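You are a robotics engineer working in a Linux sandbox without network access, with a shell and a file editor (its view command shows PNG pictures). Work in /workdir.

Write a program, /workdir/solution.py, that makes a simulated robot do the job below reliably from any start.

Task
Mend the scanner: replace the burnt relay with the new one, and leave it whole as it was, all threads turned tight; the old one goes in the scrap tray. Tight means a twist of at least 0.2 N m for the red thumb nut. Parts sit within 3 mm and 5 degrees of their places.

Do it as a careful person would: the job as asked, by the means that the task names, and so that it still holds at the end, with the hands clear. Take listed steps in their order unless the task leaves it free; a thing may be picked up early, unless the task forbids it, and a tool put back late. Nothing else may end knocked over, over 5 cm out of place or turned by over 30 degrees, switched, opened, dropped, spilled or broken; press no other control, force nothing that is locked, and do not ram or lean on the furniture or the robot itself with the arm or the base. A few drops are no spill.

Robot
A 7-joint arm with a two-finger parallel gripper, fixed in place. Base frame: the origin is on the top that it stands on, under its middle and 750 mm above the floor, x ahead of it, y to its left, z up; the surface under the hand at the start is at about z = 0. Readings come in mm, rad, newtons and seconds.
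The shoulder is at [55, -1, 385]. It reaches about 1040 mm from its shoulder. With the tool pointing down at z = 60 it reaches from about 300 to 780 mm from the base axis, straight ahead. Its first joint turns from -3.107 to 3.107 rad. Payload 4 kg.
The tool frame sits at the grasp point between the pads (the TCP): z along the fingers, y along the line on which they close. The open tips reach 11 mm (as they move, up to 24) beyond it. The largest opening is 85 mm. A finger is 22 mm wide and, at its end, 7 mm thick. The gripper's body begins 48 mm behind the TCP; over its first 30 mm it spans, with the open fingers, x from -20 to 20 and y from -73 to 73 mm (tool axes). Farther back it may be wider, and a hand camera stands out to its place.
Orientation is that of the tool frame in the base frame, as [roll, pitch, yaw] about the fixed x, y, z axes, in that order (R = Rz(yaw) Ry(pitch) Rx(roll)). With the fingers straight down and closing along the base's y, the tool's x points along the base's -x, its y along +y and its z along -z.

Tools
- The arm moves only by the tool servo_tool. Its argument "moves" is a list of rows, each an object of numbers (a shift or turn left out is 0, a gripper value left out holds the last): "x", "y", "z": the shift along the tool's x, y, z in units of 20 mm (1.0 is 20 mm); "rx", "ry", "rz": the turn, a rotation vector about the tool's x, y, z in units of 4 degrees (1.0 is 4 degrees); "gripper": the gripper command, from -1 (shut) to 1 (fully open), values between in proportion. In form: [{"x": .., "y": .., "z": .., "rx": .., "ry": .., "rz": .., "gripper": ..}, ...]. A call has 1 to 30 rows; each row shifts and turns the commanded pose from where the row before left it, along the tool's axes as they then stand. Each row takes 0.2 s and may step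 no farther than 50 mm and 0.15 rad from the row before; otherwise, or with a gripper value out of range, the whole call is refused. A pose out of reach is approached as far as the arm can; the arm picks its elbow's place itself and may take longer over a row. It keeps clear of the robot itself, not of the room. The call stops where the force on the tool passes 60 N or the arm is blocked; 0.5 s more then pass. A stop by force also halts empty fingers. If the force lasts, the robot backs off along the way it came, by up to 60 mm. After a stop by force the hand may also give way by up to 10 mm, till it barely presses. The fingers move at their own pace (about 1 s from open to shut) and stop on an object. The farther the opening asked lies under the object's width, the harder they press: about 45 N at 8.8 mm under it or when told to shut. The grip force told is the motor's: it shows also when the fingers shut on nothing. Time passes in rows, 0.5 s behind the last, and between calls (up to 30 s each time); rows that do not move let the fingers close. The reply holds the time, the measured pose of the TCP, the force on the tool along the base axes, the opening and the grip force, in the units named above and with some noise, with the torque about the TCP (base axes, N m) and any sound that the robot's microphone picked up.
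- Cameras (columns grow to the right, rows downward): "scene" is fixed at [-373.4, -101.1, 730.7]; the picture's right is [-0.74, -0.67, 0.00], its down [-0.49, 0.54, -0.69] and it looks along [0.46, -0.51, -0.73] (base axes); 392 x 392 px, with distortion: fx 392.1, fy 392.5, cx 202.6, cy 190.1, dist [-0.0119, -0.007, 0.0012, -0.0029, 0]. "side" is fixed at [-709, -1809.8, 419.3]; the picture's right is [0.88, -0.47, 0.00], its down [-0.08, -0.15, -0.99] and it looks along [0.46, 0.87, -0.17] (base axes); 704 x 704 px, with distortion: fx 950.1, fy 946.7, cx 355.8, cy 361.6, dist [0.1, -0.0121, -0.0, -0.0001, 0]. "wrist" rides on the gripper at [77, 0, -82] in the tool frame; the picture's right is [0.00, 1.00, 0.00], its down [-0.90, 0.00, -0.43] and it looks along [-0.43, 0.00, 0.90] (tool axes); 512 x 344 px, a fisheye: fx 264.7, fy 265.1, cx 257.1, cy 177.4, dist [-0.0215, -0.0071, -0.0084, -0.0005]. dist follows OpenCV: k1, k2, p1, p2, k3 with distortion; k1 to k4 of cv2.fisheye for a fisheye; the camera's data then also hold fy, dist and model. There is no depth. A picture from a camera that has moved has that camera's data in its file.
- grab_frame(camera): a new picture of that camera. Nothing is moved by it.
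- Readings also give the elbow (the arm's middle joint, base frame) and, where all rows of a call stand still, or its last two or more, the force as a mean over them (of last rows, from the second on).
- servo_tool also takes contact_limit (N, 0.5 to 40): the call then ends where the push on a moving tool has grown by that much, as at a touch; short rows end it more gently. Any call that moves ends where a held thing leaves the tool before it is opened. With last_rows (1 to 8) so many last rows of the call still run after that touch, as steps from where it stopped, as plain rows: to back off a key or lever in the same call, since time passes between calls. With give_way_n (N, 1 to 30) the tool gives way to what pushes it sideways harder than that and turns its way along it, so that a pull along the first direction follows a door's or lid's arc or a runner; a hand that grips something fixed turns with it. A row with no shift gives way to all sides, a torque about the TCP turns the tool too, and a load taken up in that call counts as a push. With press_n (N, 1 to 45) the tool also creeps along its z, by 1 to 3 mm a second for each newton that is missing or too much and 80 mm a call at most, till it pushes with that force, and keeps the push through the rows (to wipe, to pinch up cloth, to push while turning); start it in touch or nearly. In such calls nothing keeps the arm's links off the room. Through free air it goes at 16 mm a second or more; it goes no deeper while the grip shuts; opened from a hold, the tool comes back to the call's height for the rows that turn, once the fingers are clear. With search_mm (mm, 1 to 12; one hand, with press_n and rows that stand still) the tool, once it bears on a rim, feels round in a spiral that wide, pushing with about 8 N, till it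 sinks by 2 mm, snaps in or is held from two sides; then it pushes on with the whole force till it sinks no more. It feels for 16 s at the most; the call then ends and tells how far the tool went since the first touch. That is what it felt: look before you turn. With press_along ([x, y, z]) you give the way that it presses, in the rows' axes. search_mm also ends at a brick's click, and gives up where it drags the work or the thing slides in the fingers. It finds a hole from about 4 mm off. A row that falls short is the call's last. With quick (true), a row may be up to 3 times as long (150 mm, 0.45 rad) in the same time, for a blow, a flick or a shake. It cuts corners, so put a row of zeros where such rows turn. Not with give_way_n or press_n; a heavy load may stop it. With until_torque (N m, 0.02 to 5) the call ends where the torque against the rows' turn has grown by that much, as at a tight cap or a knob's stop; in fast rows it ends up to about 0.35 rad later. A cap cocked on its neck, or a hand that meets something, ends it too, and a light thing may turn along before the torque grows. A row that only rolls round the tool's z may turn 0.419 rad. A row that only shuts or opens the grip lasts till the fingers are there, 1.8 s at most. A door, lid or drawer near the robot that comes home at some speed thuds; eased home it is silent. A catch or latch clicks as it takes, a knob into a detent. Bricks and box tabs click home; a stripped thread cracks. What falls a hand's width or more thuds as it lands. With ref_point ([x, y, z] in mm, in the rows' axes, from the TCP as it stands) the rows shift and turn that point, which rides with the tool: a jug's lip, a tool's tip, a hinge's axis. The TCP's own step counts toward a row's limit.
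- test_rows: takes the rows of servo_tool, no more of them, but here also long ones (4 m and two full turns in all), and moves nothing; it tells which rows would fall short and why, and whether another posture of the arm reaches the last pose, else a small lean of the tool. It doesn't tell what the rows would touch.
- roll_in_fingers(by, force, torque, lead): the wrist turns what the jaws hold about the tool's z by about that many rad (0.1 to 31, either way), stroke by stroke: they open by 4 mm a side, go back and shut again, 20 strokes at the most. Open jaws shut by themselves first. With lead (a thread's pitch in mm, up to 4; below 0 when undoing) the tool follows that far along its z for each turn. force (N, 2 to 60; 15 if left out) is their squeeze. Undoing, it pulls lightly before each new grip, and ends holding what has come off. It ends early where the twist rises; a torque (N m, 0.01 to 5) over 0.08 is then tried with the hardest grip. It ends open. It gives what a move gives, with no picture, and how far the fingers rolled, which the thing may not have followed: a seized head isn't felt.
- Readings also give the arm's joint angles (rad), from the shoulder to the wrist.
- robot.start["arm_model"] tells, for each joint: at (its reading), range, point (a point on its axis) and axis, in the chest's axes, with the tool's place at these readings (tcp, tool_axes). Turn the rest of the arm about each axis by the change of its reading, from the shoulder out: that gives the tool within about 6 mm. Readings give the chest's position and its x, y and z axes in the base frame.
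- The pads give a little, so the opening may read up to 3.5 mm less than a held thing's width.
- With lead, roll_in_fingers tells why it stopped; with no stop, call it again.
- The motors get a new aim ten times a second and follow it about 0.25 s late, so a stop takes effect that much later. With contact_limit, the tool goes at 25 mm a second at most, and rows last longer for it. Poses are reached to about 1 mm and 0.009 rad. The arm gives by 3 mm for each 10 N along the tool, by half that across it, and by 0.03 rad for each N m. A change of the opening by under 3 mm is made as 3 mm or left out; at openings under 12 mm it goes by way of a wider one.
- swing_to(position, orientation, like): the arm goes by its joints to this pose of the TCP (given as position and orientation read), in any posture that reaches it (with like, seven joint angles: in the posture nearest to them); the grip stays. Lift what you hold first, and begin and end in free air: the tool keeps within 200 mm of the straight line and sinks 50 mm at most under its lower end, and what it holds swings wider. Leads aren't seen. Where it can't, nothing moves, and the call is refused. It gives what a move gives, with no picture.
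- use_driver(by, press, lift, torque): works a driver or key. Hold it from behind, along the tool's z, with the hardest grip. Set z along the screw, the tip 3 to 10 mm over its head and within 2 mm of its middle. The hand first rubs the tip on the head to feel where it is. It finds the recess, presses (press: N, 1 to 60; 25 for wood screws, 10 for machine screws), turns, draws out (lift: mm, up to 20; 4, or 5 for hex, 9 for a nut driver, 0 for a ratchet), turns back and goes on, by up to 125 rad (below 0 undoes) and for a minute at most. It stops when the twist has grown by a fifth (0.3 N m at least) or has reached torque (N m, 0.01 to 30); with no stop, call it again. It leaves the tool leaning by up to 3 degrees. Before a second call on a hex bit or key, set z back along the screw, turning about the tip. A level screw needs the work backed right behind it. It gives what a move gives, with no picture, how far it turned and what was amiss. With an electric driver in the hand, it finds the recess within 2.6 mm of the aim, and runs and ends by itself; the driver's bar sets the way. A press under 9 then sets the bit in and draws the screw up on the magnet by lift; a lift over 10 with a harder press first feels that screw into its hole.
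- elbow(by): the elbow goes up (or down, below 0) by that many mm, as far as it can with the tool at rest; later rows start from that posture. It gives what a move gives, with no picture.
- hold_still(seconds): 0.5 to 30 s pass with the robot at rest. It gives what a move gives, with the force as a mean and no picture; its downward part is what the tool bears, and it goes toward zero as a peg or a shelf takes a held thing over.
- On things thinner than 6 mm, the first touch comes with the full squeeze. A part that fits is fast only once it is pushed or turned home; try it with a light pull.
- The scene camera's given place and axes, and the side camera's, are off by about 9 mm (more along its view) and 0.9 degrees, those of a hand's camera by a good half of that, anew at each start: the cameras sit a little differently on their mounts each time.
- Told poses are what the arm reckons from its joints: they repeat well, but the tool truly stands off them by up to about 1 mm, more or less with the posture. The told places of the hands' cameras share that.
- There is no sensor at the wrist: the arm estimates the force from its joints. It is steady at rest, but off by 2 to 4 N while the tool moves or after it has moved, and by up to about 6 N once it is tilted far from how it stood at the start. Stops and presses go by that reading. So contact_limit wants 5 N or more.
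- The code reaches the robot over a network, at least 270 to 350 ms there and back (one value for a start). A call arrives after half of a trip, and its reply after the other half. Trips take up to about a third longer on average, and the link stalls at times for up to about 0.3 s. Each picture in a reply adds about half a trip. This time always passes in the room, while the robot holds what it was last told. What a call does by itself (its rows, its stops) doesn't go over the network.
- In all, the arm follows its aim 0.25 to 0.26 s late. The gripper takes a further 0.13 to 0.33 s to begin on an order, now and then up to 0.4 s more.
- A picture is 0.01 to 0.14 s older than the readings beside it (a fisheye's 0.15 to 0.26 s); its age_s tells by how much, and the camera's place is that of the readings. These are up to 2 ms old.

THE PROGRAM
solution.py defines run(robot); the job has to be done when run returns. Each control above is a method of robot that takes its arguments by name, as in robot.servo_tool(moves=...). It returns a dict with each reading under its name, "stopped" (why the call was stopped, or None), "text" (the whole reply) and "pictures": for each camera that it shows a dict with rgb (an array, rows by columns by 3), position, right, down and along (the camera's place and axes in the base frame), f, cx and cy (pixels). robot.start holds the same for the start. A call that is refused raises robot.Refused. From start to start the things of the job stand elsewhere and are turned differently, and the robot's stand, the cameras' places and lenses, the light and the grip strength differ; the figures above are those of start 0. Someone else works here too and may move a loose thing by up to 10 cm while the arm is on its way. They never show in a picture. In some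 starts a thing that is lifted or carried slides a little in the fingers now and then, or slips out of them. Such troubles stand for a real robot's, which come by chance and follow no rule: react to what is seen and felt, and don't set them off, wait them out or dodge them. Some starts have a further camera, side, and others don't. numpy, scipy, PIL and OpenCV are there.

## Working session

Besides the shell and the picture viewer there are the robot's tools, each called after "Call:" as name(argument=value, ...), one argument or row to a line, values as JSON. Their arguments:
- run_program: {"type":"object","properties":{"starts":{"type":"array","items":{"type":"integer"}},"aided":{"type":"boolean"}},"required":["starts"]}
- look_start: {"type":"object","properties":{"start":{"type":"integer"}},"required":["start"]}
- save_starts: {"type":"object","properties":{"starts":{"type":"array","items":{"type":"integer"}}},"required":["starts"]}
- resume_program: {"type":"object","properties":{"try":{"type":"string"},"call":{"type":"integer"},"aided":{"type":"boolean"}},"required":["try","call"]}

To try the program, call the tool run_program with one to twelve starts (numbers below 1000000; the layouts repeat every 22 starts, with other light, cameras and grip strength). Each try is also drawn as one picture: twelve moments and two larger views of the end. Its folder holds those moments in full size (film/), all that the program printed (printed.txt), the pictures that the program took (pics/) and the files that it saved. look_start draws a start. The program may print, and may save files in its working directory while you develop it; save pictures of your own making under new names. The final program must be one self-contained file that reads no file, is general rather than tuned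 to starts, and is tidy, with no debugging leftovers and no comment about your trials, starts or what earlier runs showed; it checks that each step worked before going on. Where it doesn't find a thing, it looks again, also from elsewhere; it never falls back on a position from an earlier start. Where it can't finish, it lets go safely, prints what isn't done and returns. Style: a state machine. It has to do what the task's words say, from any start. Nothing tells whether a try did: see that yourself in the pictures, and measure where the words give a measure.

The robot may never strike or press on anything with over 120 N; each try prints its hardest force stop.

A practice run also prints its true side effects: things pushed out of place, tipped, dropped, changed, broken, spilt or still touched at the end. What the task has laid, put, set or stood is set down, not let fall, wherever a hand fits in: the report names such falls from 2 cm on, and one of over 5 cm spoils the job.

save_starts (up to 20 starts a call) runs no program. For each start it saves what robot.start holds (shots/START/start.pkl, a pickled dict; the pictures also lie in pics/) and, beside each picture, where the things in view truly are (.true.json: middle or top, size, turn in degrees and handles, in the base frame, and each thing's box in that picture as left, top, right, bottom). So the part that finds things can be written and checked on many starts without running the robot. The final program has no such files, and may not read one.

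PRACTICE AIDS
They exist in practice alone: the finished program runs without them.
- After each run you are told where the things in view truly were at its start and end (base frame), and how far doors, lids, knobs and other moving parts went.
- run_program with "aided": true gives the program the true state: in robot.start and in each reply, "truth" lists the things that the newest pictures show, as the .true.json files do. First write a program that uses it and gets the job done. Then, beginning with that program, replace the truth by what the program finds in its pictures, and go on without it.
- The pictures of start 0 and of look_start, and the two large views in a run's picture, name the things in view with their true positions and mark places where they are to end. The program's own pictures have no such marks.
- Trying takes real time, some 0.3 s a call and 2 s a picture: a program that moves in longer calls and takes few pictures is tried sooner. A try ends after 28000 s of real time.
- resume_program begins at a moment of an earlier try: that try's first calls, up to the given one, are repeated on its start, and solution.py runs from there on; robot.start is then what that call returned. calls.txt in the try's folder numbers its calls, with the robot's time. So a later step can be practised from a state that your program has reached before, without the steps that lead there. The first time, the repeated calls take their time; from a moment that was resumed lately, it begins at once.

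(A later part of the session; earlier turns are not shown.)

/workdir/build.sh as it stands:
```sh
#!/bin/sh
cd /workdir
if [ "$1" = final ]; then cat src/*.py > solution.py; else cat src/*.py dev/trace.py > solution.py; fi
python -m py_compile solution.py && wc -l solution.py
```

Call:
resume_program(
  try="042_start223",
  call=238,
)

```text
start 223: the program ran to its end; ended at 761 s after 38 calls; force stops 0; side effects: none; picture: runs/052_start223/film.png
truly, at the start (base frame, mm): relay scanner middle [339.0, -141.0, 54.0], turned 9.0 degrees; orange hold-down bar middle [340.0, -141.0, 63.0], turned 9.0 degrees; driver board middle [340.0, -141.0, 81.0], turned 9.0 degrees; shield plate middle [340.0, -141.0, 101.0], turned 9.0 degrees; blue relay middle [286.0, -150.0, 39.0], turned 9.0 degrees; blue relay middle [322.0, -144.0, 39.0], turned 9.0 degrees; new relay middle [627.0, -268.0, 13.0], turned -34.0 degrees; blue relay middle [393.0, -133.0, 39.0], turned 9.0 degrees; red thumb nut middle [253.0, -155.0, 103.0], turned 9.0 degrees; red thumb nut middle [426.0, -127.0, 103.0], turned 9.0 degrees; burnt relay middle [357.0, -138.0, 39.0], turned 9.0 degrees; scrap tray top [609.0, -68.0, 4.0], turned -111.0 degrees; relay holder middle [605.0, -236.0, 8.0], turned -34.0 degrees
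truly, at the end (base frame, mm): relay scanner middle [339.0, -141.0, 54.0], turned 9.0 degrees; orange hold-down bar middle [397.0, -19.0, 8.0], turned 0.0 degrees; driver board middle [182.0, -253.0, 10.0], turned -31.0 degrees; shield plate middle [405.0, -260.0, 10.0], turned -1.0 degrees; blue relay middle [286.0, -150.0, 39.0], turned 9.0 degrees; blue relay middle [322.0, -144.0, 39.0], turned 9.0 degrees; new relay middle [541.0, -139.0, 16.0], turned -76.0 degrees; blue relay middle [393.0, -133.0, 39.0], turned 9.0 degrees; red thumb nut middle [502.0, -172.0, 8.0], turned 114.0 degrees; red thumb nut middle [492.0, -91.0, 8.0], turned 66.0 degrees; burnt relay middle [604.0, -68.0, 12.0], turned -7.0 degrees; scrap tray top [609.0, -68.0, 4.0], turned -111.0 degrees; scrap tray middle [609.0, -68.0, 15.0], turned -111.0 degrees; relay holder middle [605.0, -236.0, 8.0], turned -34.0 degrees; scanner leaflet middle [440.0, 128.0, 133.0], turned 0.0 degrees; yellow patch lead middle [934.0, -107.0, 3.0]
```

```bash
cd /workdir && ./build.sh && cp -r src src_053
```

```text
2092 solution.py
```

Call:
run_program(
  starts=[221,485,10385,10275,505,506,508,510,511,512],
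)

```text
start 221: the program ran to its end; ended at 1542 s after 554 calls; force stops 0; side effects: none; picture: runs/053_start221/film.png
truly, at the start (base frame, mm): relay scanner middle [70.0, 316.0, 54.0], turned 29.0 degrees; orange hold-down bar middle [70.0, 316.0, 63.0], turned 29.0 degrees; driver board middle [70.0, 316.0, 81.0], turned 29.0 degrees; shield plate middle [70.0, 316.0, 101.0], turned 29.0 degrees; blue relay middle [22.0, 290.0, 39.0], turned 29.0 degrees; blue relay middle [54.0, 307.0, 39.0], turned 29.0 degrees; new relay middle [228.0, 758.0, 8.0], turned -151.0 degrees; blue relay middle [117.0, 342.0, 39.0], turned 29.0 degrees; red thumb nut middle [-8.0, 274.0, 103.0], turned 29.0 degrees; red thumb nut middle [147.0, 358.0, 103.0], turned 29.0 degrees; burnt relay middle [85.0, 325.0, 39.0], turned 29.0 degrees; scrap tray top [2.0, 546.0, 4.0], turned -75.0 degrees; scanner leaflet middle [-181.0, 563.0, 133.0], turned 90.0 degrees; scrap tray middle [2.0, 546.0, 15.0], turned -75.0 degrees
truly, at the end (base frame, mm): relay scanner middle [70.0, 315.0, 54.0], turned 29.0 degrees; orange hold-down bar middle [71.0, 315.0, 63.0], turned 29.0 degrees; driver board middle [70.0, 316.0, 81.0], turned 29.0 degrees; shield plate middle [71.0, 316.0, 101.0], turned 29.0 degrees; blue relay middle [23.0, 289.0, 39.0], turned 29.0 degrees; blue relay middle [55.0, 307.0, 39.0], turned 29.0 degrees; new relay middle [86.0, 324.0, 39.0], turned 29.0 degrees; blue relay middle [118.0, 342.0, 39.0], turned 29.0 degrees; red thumb nut middle [-7.0, 273.0, 103.0], turned -41.0 degrees; red thumb nut middle [147.0, 358.0, 103.0], turned 52.0 degrees; burnt relay middle [3.0, 546.0, 20.0], turned 96.0 degrees; scrap tray top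 [2.0, 546.0, 4.0], turned -75.0 degrees; scrap tray middle [2.0, 546.0, 15.0], turned -75.0 degrees; relay holder middle [150.0, 564.0, 8.0], turned 72.0 degrees; scanner leaflet middle [-181.0, 563.0, 133.0], turned 90.0 degrees
Done: the new relay is in, the scanner is closed and the burnt relay is in the scrap tray.

start 485: the program ran to its end; ended at 1488 s after 551 calls; force stops 0; side effects: none; picture: runs/053_start485/film.png
truly, at the start (base frame, mm): relay scanner middle [70.0, 316.0, 54.0], turned 29.0 degrees; orange hold-down bar middle [70.0, 316.0, 63.0], turned 29.0 degrees; driver board middle [70.0, 316.0, 81.0], turned 29.0 degrees; shield plate middle [70.0, 316.0, 101.0], turned 29.0 degrees; blue relay middle [22.0, 290.0, 39.0], turned 29.0 degrees; blue relay middle [54.0, 307.0, 39.0], turned 29.0 degrees; new relay middle [228.0, 758.0, 8.0], turned -151.0 degrees; blue relay middle [117.0, 342.0, 39.0], turned 29.0 degrees; red thumb nut middle [-8.0, 274.0, 103.0], turned 29.0 degrees; red thumb nut middle [147.0, 358.0, 103.0], turned 29.0 degrees; burnt relay middle [85.0, 325.0, 39.0], turned 29.0 degrees; scrap tray top [2.0, 546.0, 4.0], turned -75.0 degrees; scanner leaflet middle [-181.0, 563.0, 133.0], turned 90.0 degrees; scrap tray middle [2.0, 546.0, 15.0], turned -75.0 degrees
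truly, at the end (base frame, mm): relay scanner middle [69.0, 316.0, 54.0], turned 29.0 degrees; orange hold-down bar middle [69.0, 316.0, 63.0], turned 28.0 degrees; driver board middle [69.0, 316.0, 81.0], turned 29.0 degrees; shield plate middle [69.0, 316.0, 101.0], turned 29.0 degrees; blue relay middle [22.0, 290.0, 39.0], turned 29.0 degrees; blue relay middle [54.0, 307.0, 39.0], turned 29.0 degrees; new relay middle [85.0, 325.0, 39.0], turned 28.0 degrees; blue relay middle [117.0, 342.0, 39.0], turned 29.0 degrees; red thumb nut middle [-8.0, 274.0, 103.0], turned -22.0 degrees; red thumb nut middle [147.0, 358.0, 103.0], turned 30.0 degrees; burnt relay middle [2.0, 546.0, 20.0], turned 96.0 degrees; scrap tray top [2.0, 546.0, 4.0], turned -75.0 degrees; scrap tray middle [2.0, 546.0, 15.0], turned -75.0 degrees; relay holder middle [150.0, 564.0, 8.0], turned 72.0 degrees; scanner leaflet middle [-181.0, 563.0, 133.0], turned 90.0 degrees
Done: the new relay is in, the scanner is closed and the burnt relay is in the scrap tray.

start 10385: the program ran to its end; ended at 1388 s after 534 calls; force stops 0; side effects: none; picture: runs/053_start10385/film.png
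truly, at the start (base frame, mm): relay scanner middle [70.0, 316.0, 54.0], turned 29.0 degrees; orange hold-down bar middle [70.0, 316.0, 63.0], turned 29.0 degrees; driver board middle [70.0, 316.0, 81.0], turned 29.0 degrees; shield plate middle [70.0, 316.0, 101.0], turned 29.0 degrees; blue relay middle [22.0, 290.0, 39.0], turned 29.0 degrees; blue relay middle [54.0, 307.0, 39.0], turned 29.0 degrees; new relay middle [228.0, 759.0, 8.0], turned -151.0 degrees; blue relay middle [117.0, 342.0, 39.0], turned 29.0 degrees; red thumb nut middle [-8.0, 274.0, 103.0], turned 29.0 degrees; red thumb nut middle [147.0, 358.0, 103.0], turned 29.0 degrees; burnt relay middle [85.0, 325.0, 39.0], turned 29.0 degrees; scrap tray top [2.0, 546.0, 4.0], turned -75.0 degrees; scanner leaflet middle [-181.0, 563.0, 133.0], turned 90.0 degrees
truly, at the end (base frame, mm): relay scanner middle [70.0, 316.0, 54.0], turned 28.0 degrees; orange hold-down bar middle [70.0, 316.0, 63.0], turned 28.0 degrees; driver board middle [70.0, 316.0, 81.0], turned 28.0 degrees; shield plate middle [71.0, 316.0, 101.0], turned 28.0 degrees; blue relay middle [23.0, 291.0, 39.0], turned 28.0 degrees; blue relay middle [54.0, 308.0, 39.0], turned 28.0 degrees; new relay middle [86.0, 325.0, 39.0], turned 28.0 degrees; blue relay middle [118.0, 342.0, 39.0], turned 28.0 degrees; red thumb nut middle [-7.0, 274.0, 103.0], turned -74.0 degrees; red thumb nut middle [148.0, 358.0, 103.0], turned 67.0 degrees; burnt relay middle [2.0, 547.0, 20.0], turned 96.0 degrees; scrap tray top [2.0, 546.0, 4.0], turned -75.0 degrees; scrap tray middle [2.0, 546.0, 15.0], turned -75.0 degrees; relay holder middle [150.0, 564.0, 8.0], turned 72.0 degrees; scanner leaflet middle [-181.0, 563.0, 133.0], turned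 90.0 degrees
fetch: the new relay is no longer where it was
Done: the new relay is in, the scanner is closed and the burnt relay is in the scrap tray.

start 10275: the program ran to its end; ended at 1344 s after 542 calls; force stops 0; side effects: none; picture: runs/053_start10275/film.png
truly, at the start (base frame, mm): relay scanner middle [70.0, 316.0, 54.0], turned 29.0 degrees; orange hold-down bar middle [70.0, 316.0, 63.0], turned 29.0 degrees; driver board middle [70.0, 316.0, 81.0], turned 29.0 degrees; shield plate middle [70.0, 316.0, 101.0], turned 29.0 degrees; blue relay middle [22.0, 290.0, 39.0], turned 29.0 degrees; blue relay middle [54.0, 307.0, 39.0], turned 29.0 degrees; new relay middle [228.0, 759.0, 8.0], turned -151.0 degrees; blue relay middle [117.0, 342.0, 39.0], turned 29.0 degrees; red thumb nut middle [-8.0, 274.0, 103.0], turned 29.0 degrees; red thumb nut middle [147.0, 358.0, 103.0], turned 29.0 degrees; burnt relay middle [85.0, 325.0, 39.0], turned 29.0 degrees; scrap tray top [2.0, 546.0, 4.0], turned -75.0 degrees; scanner leaflet middle [-181.0, 563.0, 133.0], turned 90.0 degrees; scrap tray middle [2.0, 546.0, 15.0], turned -75.0 degrees
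truly, at the end (base frame, mm): relay scanner middle [70.0, 316.0, 54.0], turned 29.0 degrees; orange hold-down bar middle [71.0, 316.0, 63.0], turned 29.0 degrees; driver board middle [70.0, 317.0, 81.0], turned 29.0 degrees; shield plate middle [70.0, 317.0, 101.0], turned 29.0 degrees; blue relay middle [23.0, 290.0, 39.0], turned 29.0 degrees; blue relay middle [55.0, 308.0, 39.0], turned 29.0 degrees; new relay middle [86.0, 325.0, 39.0], turned 29.0 degrees; blue relay middle [118.0, 342.0, 39.0], turned 29.0 degrees; red thumb nut middle [-7.0, 274.0, 103.0], turned -31.0 degrees; red thumb nut middle [148.0, 358.0, 103.0], turned -34.0 degrees; burnt relay middle [1.0, 546.0, 20.0], turned 96.0 degrees; scrap tray top [2.0, 546.0, 4.0], turned -75.0 degrees; scrap tray middle [2.0, 546.0, 15.0], turned -75.0 degrees; relay holder middle [150.0, 564.0, 8.0], turned 72.0 degrees; scanner leaflet middle [-181.0, 563.0, 133.0], turned 90.0 degrees
Done: the new relay is in, the scanner is closed and the burnt relay is in the scrap tray.

start 505: the program ran to its end; ended at 1296 s after 507 calls; force stops 0; side effects: none; picture: runs/053_start505/film.png
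truly, at the start (base frame, mm): relay scanner middle [451.0, 57.0, 54.0], turned 21.0 degrees; orange hold-down bar middle [451.0, 57.0, 63.0], turned 21.0 degrees; driver board middle [451.0, 57.0, 81.0], turned 21.0 degrees; shield plate middle [451.0, 57.0, 101.0], turned 21.0 degrees; blue relay middle [400.0, 38.0, 39.0], turned 21.0 degrees; blue relay middle [434.0, 51.0, 39.0], turned 21.0 degrees; new relay middle [699.0, -5.0, 14.0], turned -47.0 degrees; blue relay middle [501.0, 76.0, 39.0], turned 21.0 degrees; red thumb nut middle [368.0, 25.0, 103.0], turned 21.0 degrees; red thumb nut middle [533.0, 89.0, 103.0], turned 21.0 degrees; burnt relay middle [467.0, 63.0, 39.0], turned 21.0 degrees; scrap tray top [702.0, 156.0, 4.0], turned 69.0 degrees; scanner leaflet middle [309.0, 336.0, 133.0], turned 2.0 degrees; scrap tray middle [702.0, 156.0, 15.0], turned 69.0 degrees; relay holder middle [669.0, 12.0, 8.0], turned 25.0 degrees
truly, at the end (base frame, mm): relay scanner middle [451.0, 57.0, 54.0], turned 21.0 degrees; orange hold-down bar middle [451.0, 56.0, 63.0], turned 21.0 degrees; driver board middle [451.0, 57.0, 81.0], turned 21.0 degrees; shield plate middle [451.0, 56.0, 101.0], turned 21.0 degrees; blue relay middle [400.0, 37.0, 39.0], turned 21.0 degrees; blue relay middle [434.0, 50.0, 39.0], turned 21.0 degrees; new relay middle [468.0, 63.0, 39.0], turned -159.0 degrees; blue relay middle [501.0, 76.0, 39.0], turned 21.0 degrees; red thumb nut middle [369.0, 25.0, 103.0], turned -12.0 degrees; red thumb nut middle [533.0, 89.0, 103.0], turned 39.0 degrees; burnt relay middle [702.0, 156.0, 20.0], turned 14.0 degrees; scrap tray top [702.0, 156.0, 4.0], turned 69.0 degrees; relay holder middle [669.0, 12.0, 8.0], turned 25.0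 degrees; scanner leaflet middle [309.0, 336.0, 133.0], turned 2.0 degrees; scrap tray middle [702.0, 156.0, 15.0], turned 69.0 degrees
Done: the new relay is in, the scanner is closed and the burnt relay is in the scrap tray.

start 506: the program ran to its end; ended at 1318 s after 518 calls; force stops 0; side effects: none; picture: runs/053_start506/film.png
truly, at the start (base frame, mm): relay scanner middle [9.0, -340.0, 54.0], turned -146.0 degrees; orange hold-down bar middle [9.0, -340.0, 63.0], turned -146.0 degrees; driver board middle [9.0, -340.0, 81.0], turned -146.0 degrees; shield plate middle [9.0, -340.0, 101.0], turned -146.0 degrees; blue relay middle [54.0, -310.0, 39.0], turned -146.0 degrees; blue relay middle [24.0, -330.0, 39.0], turned -146.0 degrees; new relay middle [47.0, -735.0, 8.0], turned 50.0 degrees; blue relay middle [-36.0, -370.0, 39.0], turned -146.0 degrees; red thumb nut middle [82.0, -292.0, 103.0], turned -146.0 degrees; red thumb nut middle [-64.0, -389.0, 103.0], turned -146.0 degrees; burnt relay middle [-6.0, -350.0, 39.0], turned -146.0 degrees; scrap tray top [55.0, -563.0, 4.0], turned 145.0 degrees; scanner leaflet middle [302.0, -521.0, 133.0], turned -90.0 degrees; scrap tray middle [55.0, -563.0, 15.0], turned 145.0 degrees
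truly, at the end (base frame, mm): relay scanner middle [9.0, -341.0, 54.0], turned -146.0 degrees; orange hold-down bar middle [9.0, -340.0, 63.0], turned -146.0 degrees; driver board middle [8.0, -341.0, 81.0], turned -146.0 degrees; shield plate middle [9.0, -340.0, 101.0], turned -146.0 degrees; blue relay middle [54.0, -311.0, 39.0], turned -146.0 degrees; blue relay middle [24.0, -331.0, 39.0], turned -146.0 degrees; new relay middle [-6.0, -351.0, 39.0], turned -147.0 degrees; blue relay middle [-36.0, -371.0, 39.0], turned -146.0 degrees; red thumb nut middle [82.0, -292.0, 103.0], turned -157.0 degrees; red thumb nut middle [-64.0, -389.0, 103.0], turned -140.0 degrees; burnt relay middle [54.0, -563.0, 20.0], turned -91.0 degrees; scrap tray top [55.0, -563.0, 4.0], turned 145.0 degrees; scrap tray middle [55.0, -563.0, 15.0], turned 145.0 degrees; scanner leaflet middle [302.0, -521.0, 133.0], turned -90.0 degrees; relay holder middle [-79.0, -667.0, 8.0], turned -82.0 degrees
Done: the new relay is in, the scanner is closed and the burnt relay is in the scrap tray.

start 508: the program ran to its end; ended at 1493 s after 573 calls; force stops 0; side effects: none; picture: runs/053_start508/film.png
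truly, at the start (base frame, mm): relay scanner middle [395.0, 295.0, 54.0], turned 34.0 degrees; orange hold-down bar middle [395.0, 295.0, 63.0], turned 34.0 degrees; driver board middle [395.0, 295.0, 81.0], turned 34.0 degrees; shield plate middle [395.0, 295.0, 101.0], turned 34.0 degrees; blue relay middle [351.0, 265.0, 39.0], turned 34.0 degrees; blue relay middle [380.0, 285.0, 39.0], turned 34.0 degrees; new relay middle [602.0, 211.0, 8.0], turned 76.0 degrees; blue relay middle [440.0, 325.0, 39.0], turned 34.0 degrees; red thumb nut middle [322.0, 246.0, 103.0], turned 34.0 degrees; red thumb nut middle [469.0, 343.0, 103.0], turned 34.0 degrees; burnt relay middle [410.0, 305.0, 39.0], turned 34.0 degrees; scrap tray top [569.0, 505.0, 4.0], turned 60.0 degrees; scanner leaflet middle [248.0, 437.0, 133.0], turned 45.0 degrees; relay holder middle [612.0, 351.0, 8.0], turned 56.0 degrees; scrap tray middle [569.0, 505.0, 15.0], turned 60.0 degrees
truly, at the end (base frame, mm): relay scanner middle [396.0, 294.0, 54.0], turned 34.0 degrees; orange hold-down bar middle [396.0, 295.0, 63.0], turned 34.0 degrees; driver board middle [396.0, 294.0, 81.0], turned 34.0 degrees; shield plate middle [396.0, 294.0, 101.0], turned 34.0 degrees; blue relay middle [351.0, 264.0, 39.0], turned 34.0 degrees; blue relay middle [381.0, 284.0, 39.0], turned 34.0 degrees; new relay middle [410.0, 304.0, 39.0], turned 34.0 degrees; blue relay middle [441.0, 324.0, 39.0], turned 34.0 degrees; red thumb nut middle [323.0, 245.0, 103.0], turned 22.0 degrees; red thumb nut middle [469.0, 343.0, 103.0], turned 34.0 degrees; burnt relay middle [561.0, 497.0, 20.0], turned 44.0 degrees; scrap tray top [569.0, 505.0, 4.0], turned 60.0 degrees; scanner leaflet middle [248.0,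 437.0, 133.0], turned 45.0 degrees; relay holder middle [612.0, 351.0, 8.0], turned 56.0 degrees; scrap tray middle [569.0, 505.0, 15.0], turned 60.0 degrees
mount: the driver board slipped out of the fingers
fetch: the driver board is no longer where it was
mount: the shield plate slipped out of the fingers
Done: the new relay is in, the scanner is closed and the burnt relay is in the scrap tray.

start 510: the program ran to its end; ended at 1364 s after 520 calls; force stops 0; side effects: none; picture: runs/053_start510/film.png
truly, at the start (base frame, mm): relay scanner middle [368.0, 172.0, 54.0], turned 101.0 degrees; orange hold-down bar middle [368.0, 172.0, 63.0], turned 101.0 degrees; driver board middle [368.0, 172.0, 81.0], turned 101.0 degrees; shield plate middle [368.0, 172.0, 101.0], turned 101.0 degrees; blue relay middle [378.0, 119.0, 39.0], turned 101.0 degrees; blue relay middle [371.0, 154.0, 39.0], turned 101.0 degrees; new relay middle [381.0, 375.0, 8.0], turned -50.0 degrees; blue relay middle [357.0, 225.0, 39.0], turned 101.0 degrees; red thumb nut middle [385.0, 86.0, 103.0], turned 101.0 degrees; red thumb nut middle [350.0, 258.0, 103.0], turned 101.0 degrees; burnt relay middle [364.0, 190.0, 39.0], turned 101.0 degrees; scrap tray top [501.0, 480.0, 4.0], turned -124.0 degrees; relay holder middle [480.0, 333.0, 8.0], turned 21.0 degrees
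truly, at the end (base frame, mm): relay scanner middle [368.0, 172.0, 54.0], turned 101.0 degrees; orange hold-down bar middle [367.0, 172.0, 63.0], turned 101.0 degrees; driver board middle [367.0, 171.0, 81.0], turned 101.0 degrees; shield plate middle [367.0, 172.0, 101.0], turned 101.0 degrees; blue relay middle [378.0, 119.0, 39.0], turned 101.0 degrees; blue relay middle [371.0, 154.0, 39.0], turned 101.0 degrees; new relay middle [364.0, 190.0, 39.0], turned 101.0 degrees; blue relay middle [357.0, 225.0, 39.0], turned 101.0 degrees; red thumb nut middle [385.0, 86.0, 103.0], turned 79.0 degrees; red thumb nut middle [350.0, 258.0, 103.0], turned 116.0 degrees; burnt relay middle [501.0, 481.0, 20.0], turned 48.0 degrees; scrap tray top [501.0, 481.0, 4.0], turned -124.0 degrees; relay holder middle [480.0, 333.0, 8.0], turned 21.0 degrees; scanner leaflet middle [222.0, 469.0, 133.0], turned 47.0 degrees; scrap tray middle [501.0, 481.0, 15.0], turned -124.0 degrees
Done: the new relay is in, the scanner is closed and the burnt relay is in the scrap tray.

start 511: the program ran to its end; ended at 1279 s after 520 calls; force stops 0; side effects: none; picture: runs/053_start511/film.png
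truly, at the start (base frame, mm): relay scanner middle [362.0, -96.0, 54.0], turned -5.0 degrees; orange hold-down bar middle [362.0, -96.0, 63.0], turned -5.0 degrees; driver board middle [362.0, -96.0, 81.0], turned -5.0 degrees; shield plate middle [362.0, -96.0, 101.0], turned -5.0 degrees; blue relay middle [308.0, -91.0, 39.0], turned -5.0 degrees; blue relay middle [344.0, -95.0, 39.0], turned -5.0 degrees; new relay middle [557.0, -61.0, 8.0], turned -109.0 degrees; blue relay middle [416.0, -101.0, 39.0], turned -5.0 degrees; red thumb nut middle [275.0, -89.0, 103.0], turned -5.0 degrees; red thumb nut middle [450.0, -103.0, 103.0], turned -5.0 degrees; burnt relay middle [380.0, -98.0, 39.0], turned -5.0 degrees; scrap tray top [667.0, -26.0, 4.0], turned -2.0 degrees; relay holder middle [658.0, -223.0, 8.0], turned -14.0 degrees; scrap tray middle [667.0, -26.0, 15.0], turned -2.0 degrees; scanner leaflet middle [481.0, 174.0, 133.0], turned 1.0 degrees
truly, at the end (base frame, mm): relay scanner middle [362.0, -96.0, 54.0], turned -5.0 degrees; orange hold-down bar middle [363.0, -97.0, 63.0], turned -5.0 degrees; driver board middle [362.0, -96.0, 81.0], turned -5.0 degrees; shield plate middle [363.0, -96.0, 101.0], turned -5.0 degrees; blue relay middle [309.0, -92.0, 39.0], turned -5.0 degrees; blue relay middle [344.0, -95.0, 39.0], turned -5.0 degrees; new relay middle [380.0, -98.0, 39.0], turned -4.0 degrees; blue relay middle [416.0, -101.0, 39.0], turned -5.0 degrees; red thumb nut middle [275.0, -89.0, 103.0], turned 11.0 degrees; red thumb nut middle [450.0, -104.0, 103.0], turned 5.0 degrees; burnt relay middle [667.0, -26.0, 20.0], turned -2.0 degrees; scrap tray top [667.0, -26.0, 4.0], turned -2.0 degrees; scanner leaflet middle [481.0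, 174.0, 133.0], turned 1.0 degrees; scrap tray middle [667.0, -26.0, 15.0], turned -2.0 degrees; relay holder middle [658.0, -223.0, 8.0], turned -14.0 degrees
Done: the new relay is in, the scanner is closed and the burnt relay is in the scrap tray.

start 512: the program ran to its end; ended at 1299 s after 515 calls; force stops 0; side effects: none; picture: runs/053_start512/film.png
truly, at the start (base frame, mm): relay scanner middle [386.0, 195.0, 54.0], turned 100.0 degrees; orange hold-down bar middle [386.0, 195.0, 63.0], turned 100.0 degrees; driver board middle [386.0, 195.0, 81.0], turned 100.0 degrees; shield plate middle [386.0, 195.0, 101.0], turned 100.0 degrees; blue relay middle [395.0, 141.0, 39.0], turned 100.0 degrees; blue relay middle [389.0, 177.0, 39.0], turned 100.0 degrees; new relay middle [677.0, 298.0, 8.0], turned -108.0 degrees; blue relay middle [377.0, 248.0, 39.0], turned 100.0 degrees; red thumb nut middle [401.0, 108.0, 103.0], turned 100.0 degrees; red thumb nut middle [371.0, 281.0, 103.0], turned 100.0 degrees; burnt relay middle [383.0, 212.0, 39.0], turned 100.0 degrees; scrap tray top [495.0, 390.0, 4.0], turned 129.0 degrees
truly, at the end (base frame, mm): relay scanner middle [386.0, 195.0, 54.0], turned 100.0 degrees; orange hold-down bar middle [386.0, 194.0, 63.0], turned 100.0 degrees; driver board middle [386.0, 195.0, 81.0], turned 100.0 degrees; shield plate middle [386.0, 194.0, 101.0], turned 100.0 degrees; blue relay middle [395.0, 141.0, 39.0], turned 100.0 degrees; blue relay middle [389.0, 177.0, 39.0], turned 100.0 degrees; new relay middle [383.0, 212.0, 39.0], turned 100.0 degrees; blue relay middle [377.0, 248.0, 39.0], turned 100.0 degrees; red thumb nut middle [401.0, 108.0, 103.0], turned 107.0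 degrees; red thumb nut middle [371.0, 281.0, 103.0], turned 80.0 degrees; burnt relay middle [495.0, 390.0, 20.0], turned 42.0 degrees; scrap tray top [495.0, 390.0, 4.0], turned 129.0 degrees; scanner leaflet middle [234.0, 409.0, 133.0], turned 46.0 degrees; scrap tray middle [495.0, 390.0, 15.0], turned 129.0 degrees; relay holder middle [623.0, 482.0, 8.0], turned 9.0 degrees
Done: the new relay is in, the scanner is closed and the burnt relay is in the scrap tray.
```

```bash
cd /workdir; for r in runs/053_*; do echo "$r near=$(grep -c 'near the robot' $r/log.txt) tight=$(grep -c 'rose to the torque' $r/log.txt) rolls=$(grep -c twist_tight $r/log.txt)"; done; grep "near the robot" runs/053_start485/log.txt | cut -c1-150 | head -8; grep -h "twist_tight" runs/053_start485/log.txt | cut -c1-330; ./build.sh final; python3 -m pyflakes solution.py 2>/dev/null; awk 'length>120' solution.py; grep -n "#" solution.py | grep -v "^[0-9]*:# -----" | cut -c1-170; grep -n "open(\|pickle\|import " solution.py | grep -v "arm.open\|self.open"
```

```text
runs/053_start10275 near=0 tight=2 rolls=2
runs/053_start10385 near=0 tight=2 rolls=2
runs/053_start221 near=10 tight=2 rolls=7
runs/053_start485 near=9 tight=2 rolls=8
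runs/053_start505 near=0 tight=2 rolls=3
runs/053_start506 near=0 tight=2 rolls=8
runs/053_start508 near=0 tight=2 rolls=2
runs/053_start510 near=0 tight=2 rolls=4
runs/053_start511 near=0 tight=2 rolls=7
runs/053_start512 near=0 tight=2 rolls=2
  342 turn_back<unscrew [ -9.  274.2 121. ] tw-52 ln0.2 F[0.7, -1.1, -1.3] Tz0.25 op39.6 g0.1 q3=-0.11 q6=0.19 eg254 stopped in row 4: the arm was blo
  351 turn_back<unscrew [ -8.2 274.5 121.5] tw-62 ln0.3 F[-1.2, 1.1, -0.4] Tz0.11 op40.5 g0.1 q3=-0.12 q6=0.19 eg258 stopped in row 9: the arm was blo
  360 turn_back<unscrew [ -8.1 273.8 122.1] tw-95 ln0.3 F[-0.7, 1.0, 0.4] Tz0.14 op40.5 g0.0 q3=-0.11 q6=0.19 eg257 stopped in row 11: the arm was blo
  373 turn_back<unscrew [ -8.7 273.8 122.4] tw-122 ln0.3 F[-0.2, 0.1, -0.6] Tz0.11 op40.0 g0.1 q3=-0.11 q6=0.19 eg255 stopped in row 11: the arm was b
  1064 stroke<screw_down [ -7.3 273.9 122.8] tw-102 ln0.2 F[-2.0, 0.5, 1.5] Tz0.24 op26.0 g35.5 q3=-0.10 q6=0.19 eg256 the forearm leant on something,
  1101 stroke<screw_down [ -8.2 273.9 122.9] tw-104 ln0.4 F[-0.4, 0.3, 1.3] Tz0.09 op24.9 g32.7 q3=-0.11 q6=0.20 eg255 the forearm leant on something,
  1143 stroke<screw_down [ -7.9 273.9 122.2] tw-89 ln0.2 F[-1.3, -0.4, 2.5] Tz0.16 op25.5 g34.5 q3=-0.13 q6=0.20 eg258 stopped in row 10: the arm was 
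  1187 stroke<screw_down [ -7.3 273.8 123.6] tw-102 ln0.5 F[-2.3, -1.8, 0.5] Tz0.27 op26.4 g35.3 q3=-0.11 q6=0.21 eg255 stopped in row 10: the arm was
  1092 twist_tight<screw_down [ -7.9 273.9 122.7] tw-14 ln0.1 F[-0.9, -0.3, 1.0] Tz0.25 op37.6 g0.0 q3=-0.78 q6=0.53 eg308 fingers rolled: 2.007 | strokes: 3
  1122 twist_tight<screw_down [ -8.  273.9 121.9] tw-74 ln0.4 F[-1.7, -1.0, 1.3] Tz0.28 op38.1 g0.0 q3=-0.44 q6=0.30 eg297 fingers rolled: 2.007 | strokes: 2
  1163 twist_tight<screw_down [ -8.4 273.5 122.2] tw-74 ln0.1 F[-0.9, 1.5, 0.8] Tz0.1 op39.6 g0.0 q3=-0.42 q6=0.30 eg292 fingers rolled: 2.007 | strokes: 2
  1208 twist_tight<screw_down [ -8.1 274.  121.7] tw-74 ln0.4 F[-0.2, -1.1, 0.6] Tz0.26 op37.6 g0.1 q3=-0.45 q6=0.30 eg297 fingers rolled: 2.007 | strokes: 2
  1244 twist_tight<screw_down [ -7.9 273.9 122.9] tw-15 ln0.3 F[-0.3, 0.5, 0.1] Tz0.02 op38.1 g0.0 q3=-0.69 q6=0.46 eg315 fingers rolled: 2.007 | strokes: 3
  1277 twist_tight<screw_down [ -7.8 274.  121.7] tw7 ln0.1 F[-1.5, -0.5, 1.0] Tz0.17 op40.0 g0.0 q3=-0.33 q6=0.26 eg280 fingers rolled: 0.454 | strokes: 2 | stopped: the twist at the wrist rose to the torque asked for
  1409 twist_tight<screw_down [146.9 357.9 123.4] tw-115 ln0.2 F[-1.8, -0.1, 1.0] Tz0.15 op38.1 g0.1 q3=0.36 q6=0.44 eg291 fingers rolled: 2.007 | strokes: 2
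  1467 twist_tight<screw_down [146.6 358.5 123. ] tw-1 ln0.2 F[-1.1, -0.4, 0.5] Tz0.15 op38.7 g0.0 q3=-0.10 q6=0.40 eg321 fingers rolled: 0.017 | strokes: 2 | stopped: the twist at the wrist rose to the torque asked for
2021 solution.py
103:# A tone is a mix of red, green and blue that is higher inside a shape than around it.
130:        self.edges = np.zeros((0, 6, 3))    # point, tangent, outward, two face normals, tone
227:MAST = np.array([-50.0, 168.0])     # of the robot's own stand
318:# A hold is a pair of faces to pinch: its middle, its axis and width, and how far the finger tips pass the middle.
321:# A kind of part: the TCP's height and the width when it is taken upright, the turns that leave it the same,
322:# its other holds, and its ladder.  Each rung of the ladder is a way of resting on the bench, upright first,
323:# followed by the tilts from which the part falls into that rest.
735:SLACK = 14.0    # how much wider than a part the fingers open for it
1100:# The tool's pose in a part's own frame, the part's width there, and the opening with which the fingers come and go.
1262:SURE = 0.55         # share of a shape's borders that a picture has to confirm
1263:THREAD = 6.0        # turns, and mm, from the start of a post's thread to the nut's seat
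1264:TIGHT = 0.4         # N m
1300:    # What is known
1342:    # Looking
1389:        # The dark sockets swallow a part of the burnt relay's outline.
1502:    # Handling
1643:    # States
1671:        # The scanner stands on the bench, so its seeming height is an error of the camera's place.
1677:        # The edges of the board and of the base run side by side, so a single fit could take one for the other.
6:import collections
7:import copy
8:import functools
9:import itertools
11:import cv2
12:import numpy as np
13:from scipy.spatial.transform import Rotation
1069:    def open(self, opening):
```

View /workdir/runs/053_start508/film.png

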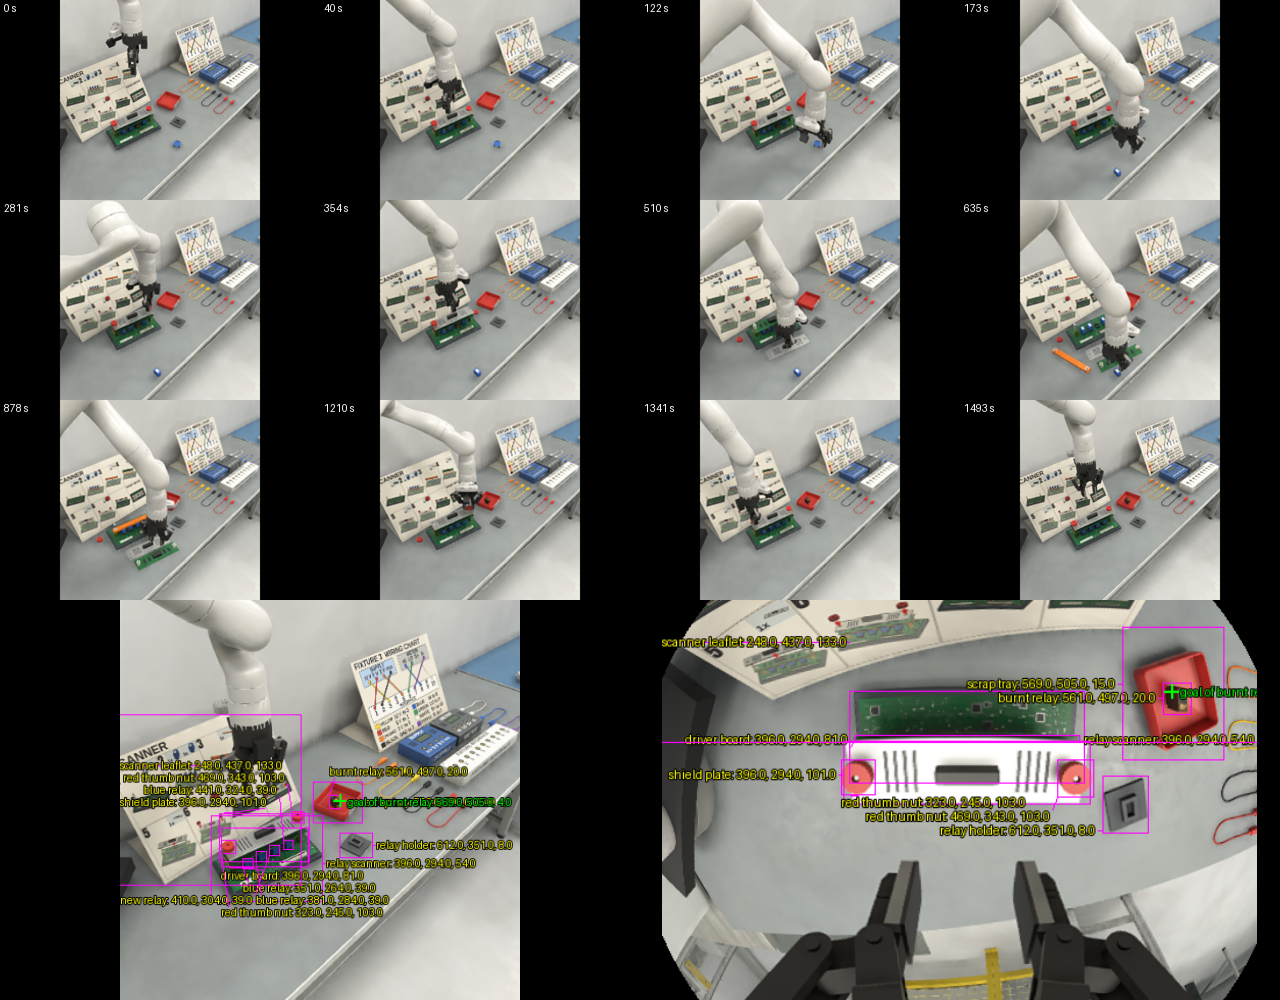

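```bash
cd /workdir; grep -n "leant" runs/053_start485/log.txt | cut -c1-700 | head -20; grep -c "leant" runs/053_*/log.txt
```

```text
146:  384 turn_back<unscrew [ -7.4 274.3 122.3] tw-131 ln0.1 F[-0.3, 1.1, 0.1] Tz0.11 op39.6 g0.2 q3=-0.07 q6=0.19 eg252 the forearm leant on something, up to 16 N
147:  385 steer<turn_back<unscrew [ -9.3 273.4 123.3] tw-130 ln0.1 F[-0.4, 1.5, 0.0] Tz0.24 op39.6 g0.2 q3=-0.12 q6=0.20 eg256 the forearm leant on something, up to 14 N
572:  1064 stroke<screw_down [ -7.3 273.9 122.8] tw-102 ln0.2 F[-2.0, 0.5, 1.5] Tz0.24 op26.0 g35.5 q3=-0.10 q6=0.19 eg256 the forearm leant on something, up to 14 N | stopped in row 11: the arm was blocked (arm near the robot's body); the commanded pose is now the measured one
579:  1101 stroke<screw_down [ -8.2 273.9 122.9] tw-104 ln0.4 F[-0.4, 0.3, 1.3] Tz0.09 op24.9 g32.7 q3=-0.11 q6=0.20 eg255 the forearm leant on something, up to 38 N | stopped in row 11: the arm was blocked (arm near the robot's body); the commanded pose is now the measured one
runs/053_start10275/log.txt:0
runs/053_start10385/log.txt:0
runs/053_start221/log.txt:1
runs/053_start485/log.txt:4
runs/053_start505/log.txt:0
runs/053_start506/log.txt:0
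runs/053_start508/log.txt:0
runs/053_start510/log.txt:0
runs/053_start511/log.txt:0
runs/053_start512/log.txt:0
```

```bash
cd /workdir; wc -l src/*; grep -n "    def " src/80_job.py
```

```text
  100 src/10_head.py
  119 src/20_shapes.py
  175 src/30_models.py
  153 src/40_view.py
  180 src/50_find.py
  367 src/60_arm.py
  165 src/70_plan.py
  762 src/80_job.py
 2021 total
12:    def __init__(self, robot):
30:    def run(self):
43:    def things(self, *without):
48:    def room(self, *without):
51:    def fitted(self):
54:    def opening_up(self):
57:    def to_come_off(self):
60:    def put_scanner(self, place):
65:    def scanner_shape(self, whole):
72:    def visible_shape(self, part):
76:    def spots_for(self, parts, *without):
85:    def travel(self, tool, *without):
88:    def look_from(self, point, height, twisted, degrees=0.0):
99:    def overview(self, around, attempt):
104:    def could_lie(self, thing, others):
108:        def allowed(place):
118:    def spot(self, thing, views, centre, span, close=False):
143:    def look_closely(self, thing, point):
154:    def find(self, thing):
170:    def scanner_views(self):
183:    def measure_scanner(self, count=1):
201:    def height_over_seat(self, part, views):
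211:    def measure_in_hand(self):
217:        def slid(place):
220:        def likelihood(found):
234:    def make_sure_of(self, thing):
245:    def tool_for(self, place):
248:    def reach_for(self, part, tool, opening):
260:    def pick_up(self, part, grasp):
272:    def push_out(self, part):
283:    def has_failed(self, tool):
288:    def straight_grasps(self, part):
295:    def way_to(self, tool, opening):
301:    def plan_move(self, part, grasps):
313:    def set_down(self, place, borne=True):
323:    def let_go(self, where):
332:    def leave_on_bench(self, place):
342:    def stroke_range(self, nut):
360:    def over_nut(self, nut, twisted, rise):
364:    def stroke(self, nut, degrees, rise, **options):
371:    def turn_back(self, nut, twisted, rise):
386:    def come_round_mast(self):
397:    def find_scanner(self):
428:    def survey(self):
443:    def choose(self):
475:    def unwind(self):
486:    def set_right(self):
505:    def lay_down(self):
513:    def unscrew(self):
533:    def lift_off(self):
549:    def tell_burnt(self):
566:    def park(self):
573:    def scrap(self):
593:    def fetch(self):
601:        def wrist_turn(grasp):
608:    def mount(self):
615:        def wrist_turn(spin):
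650:    def check_seat(self):
660:    def screw_down(self):
689:    def search(self):
703:    def inspect(self):
715:    def after_trouble(self, state, trouble):
724:    def back_off(self):
734:    def give_up(self):
741:    def withdraw(self):
751:    def report(self):
```

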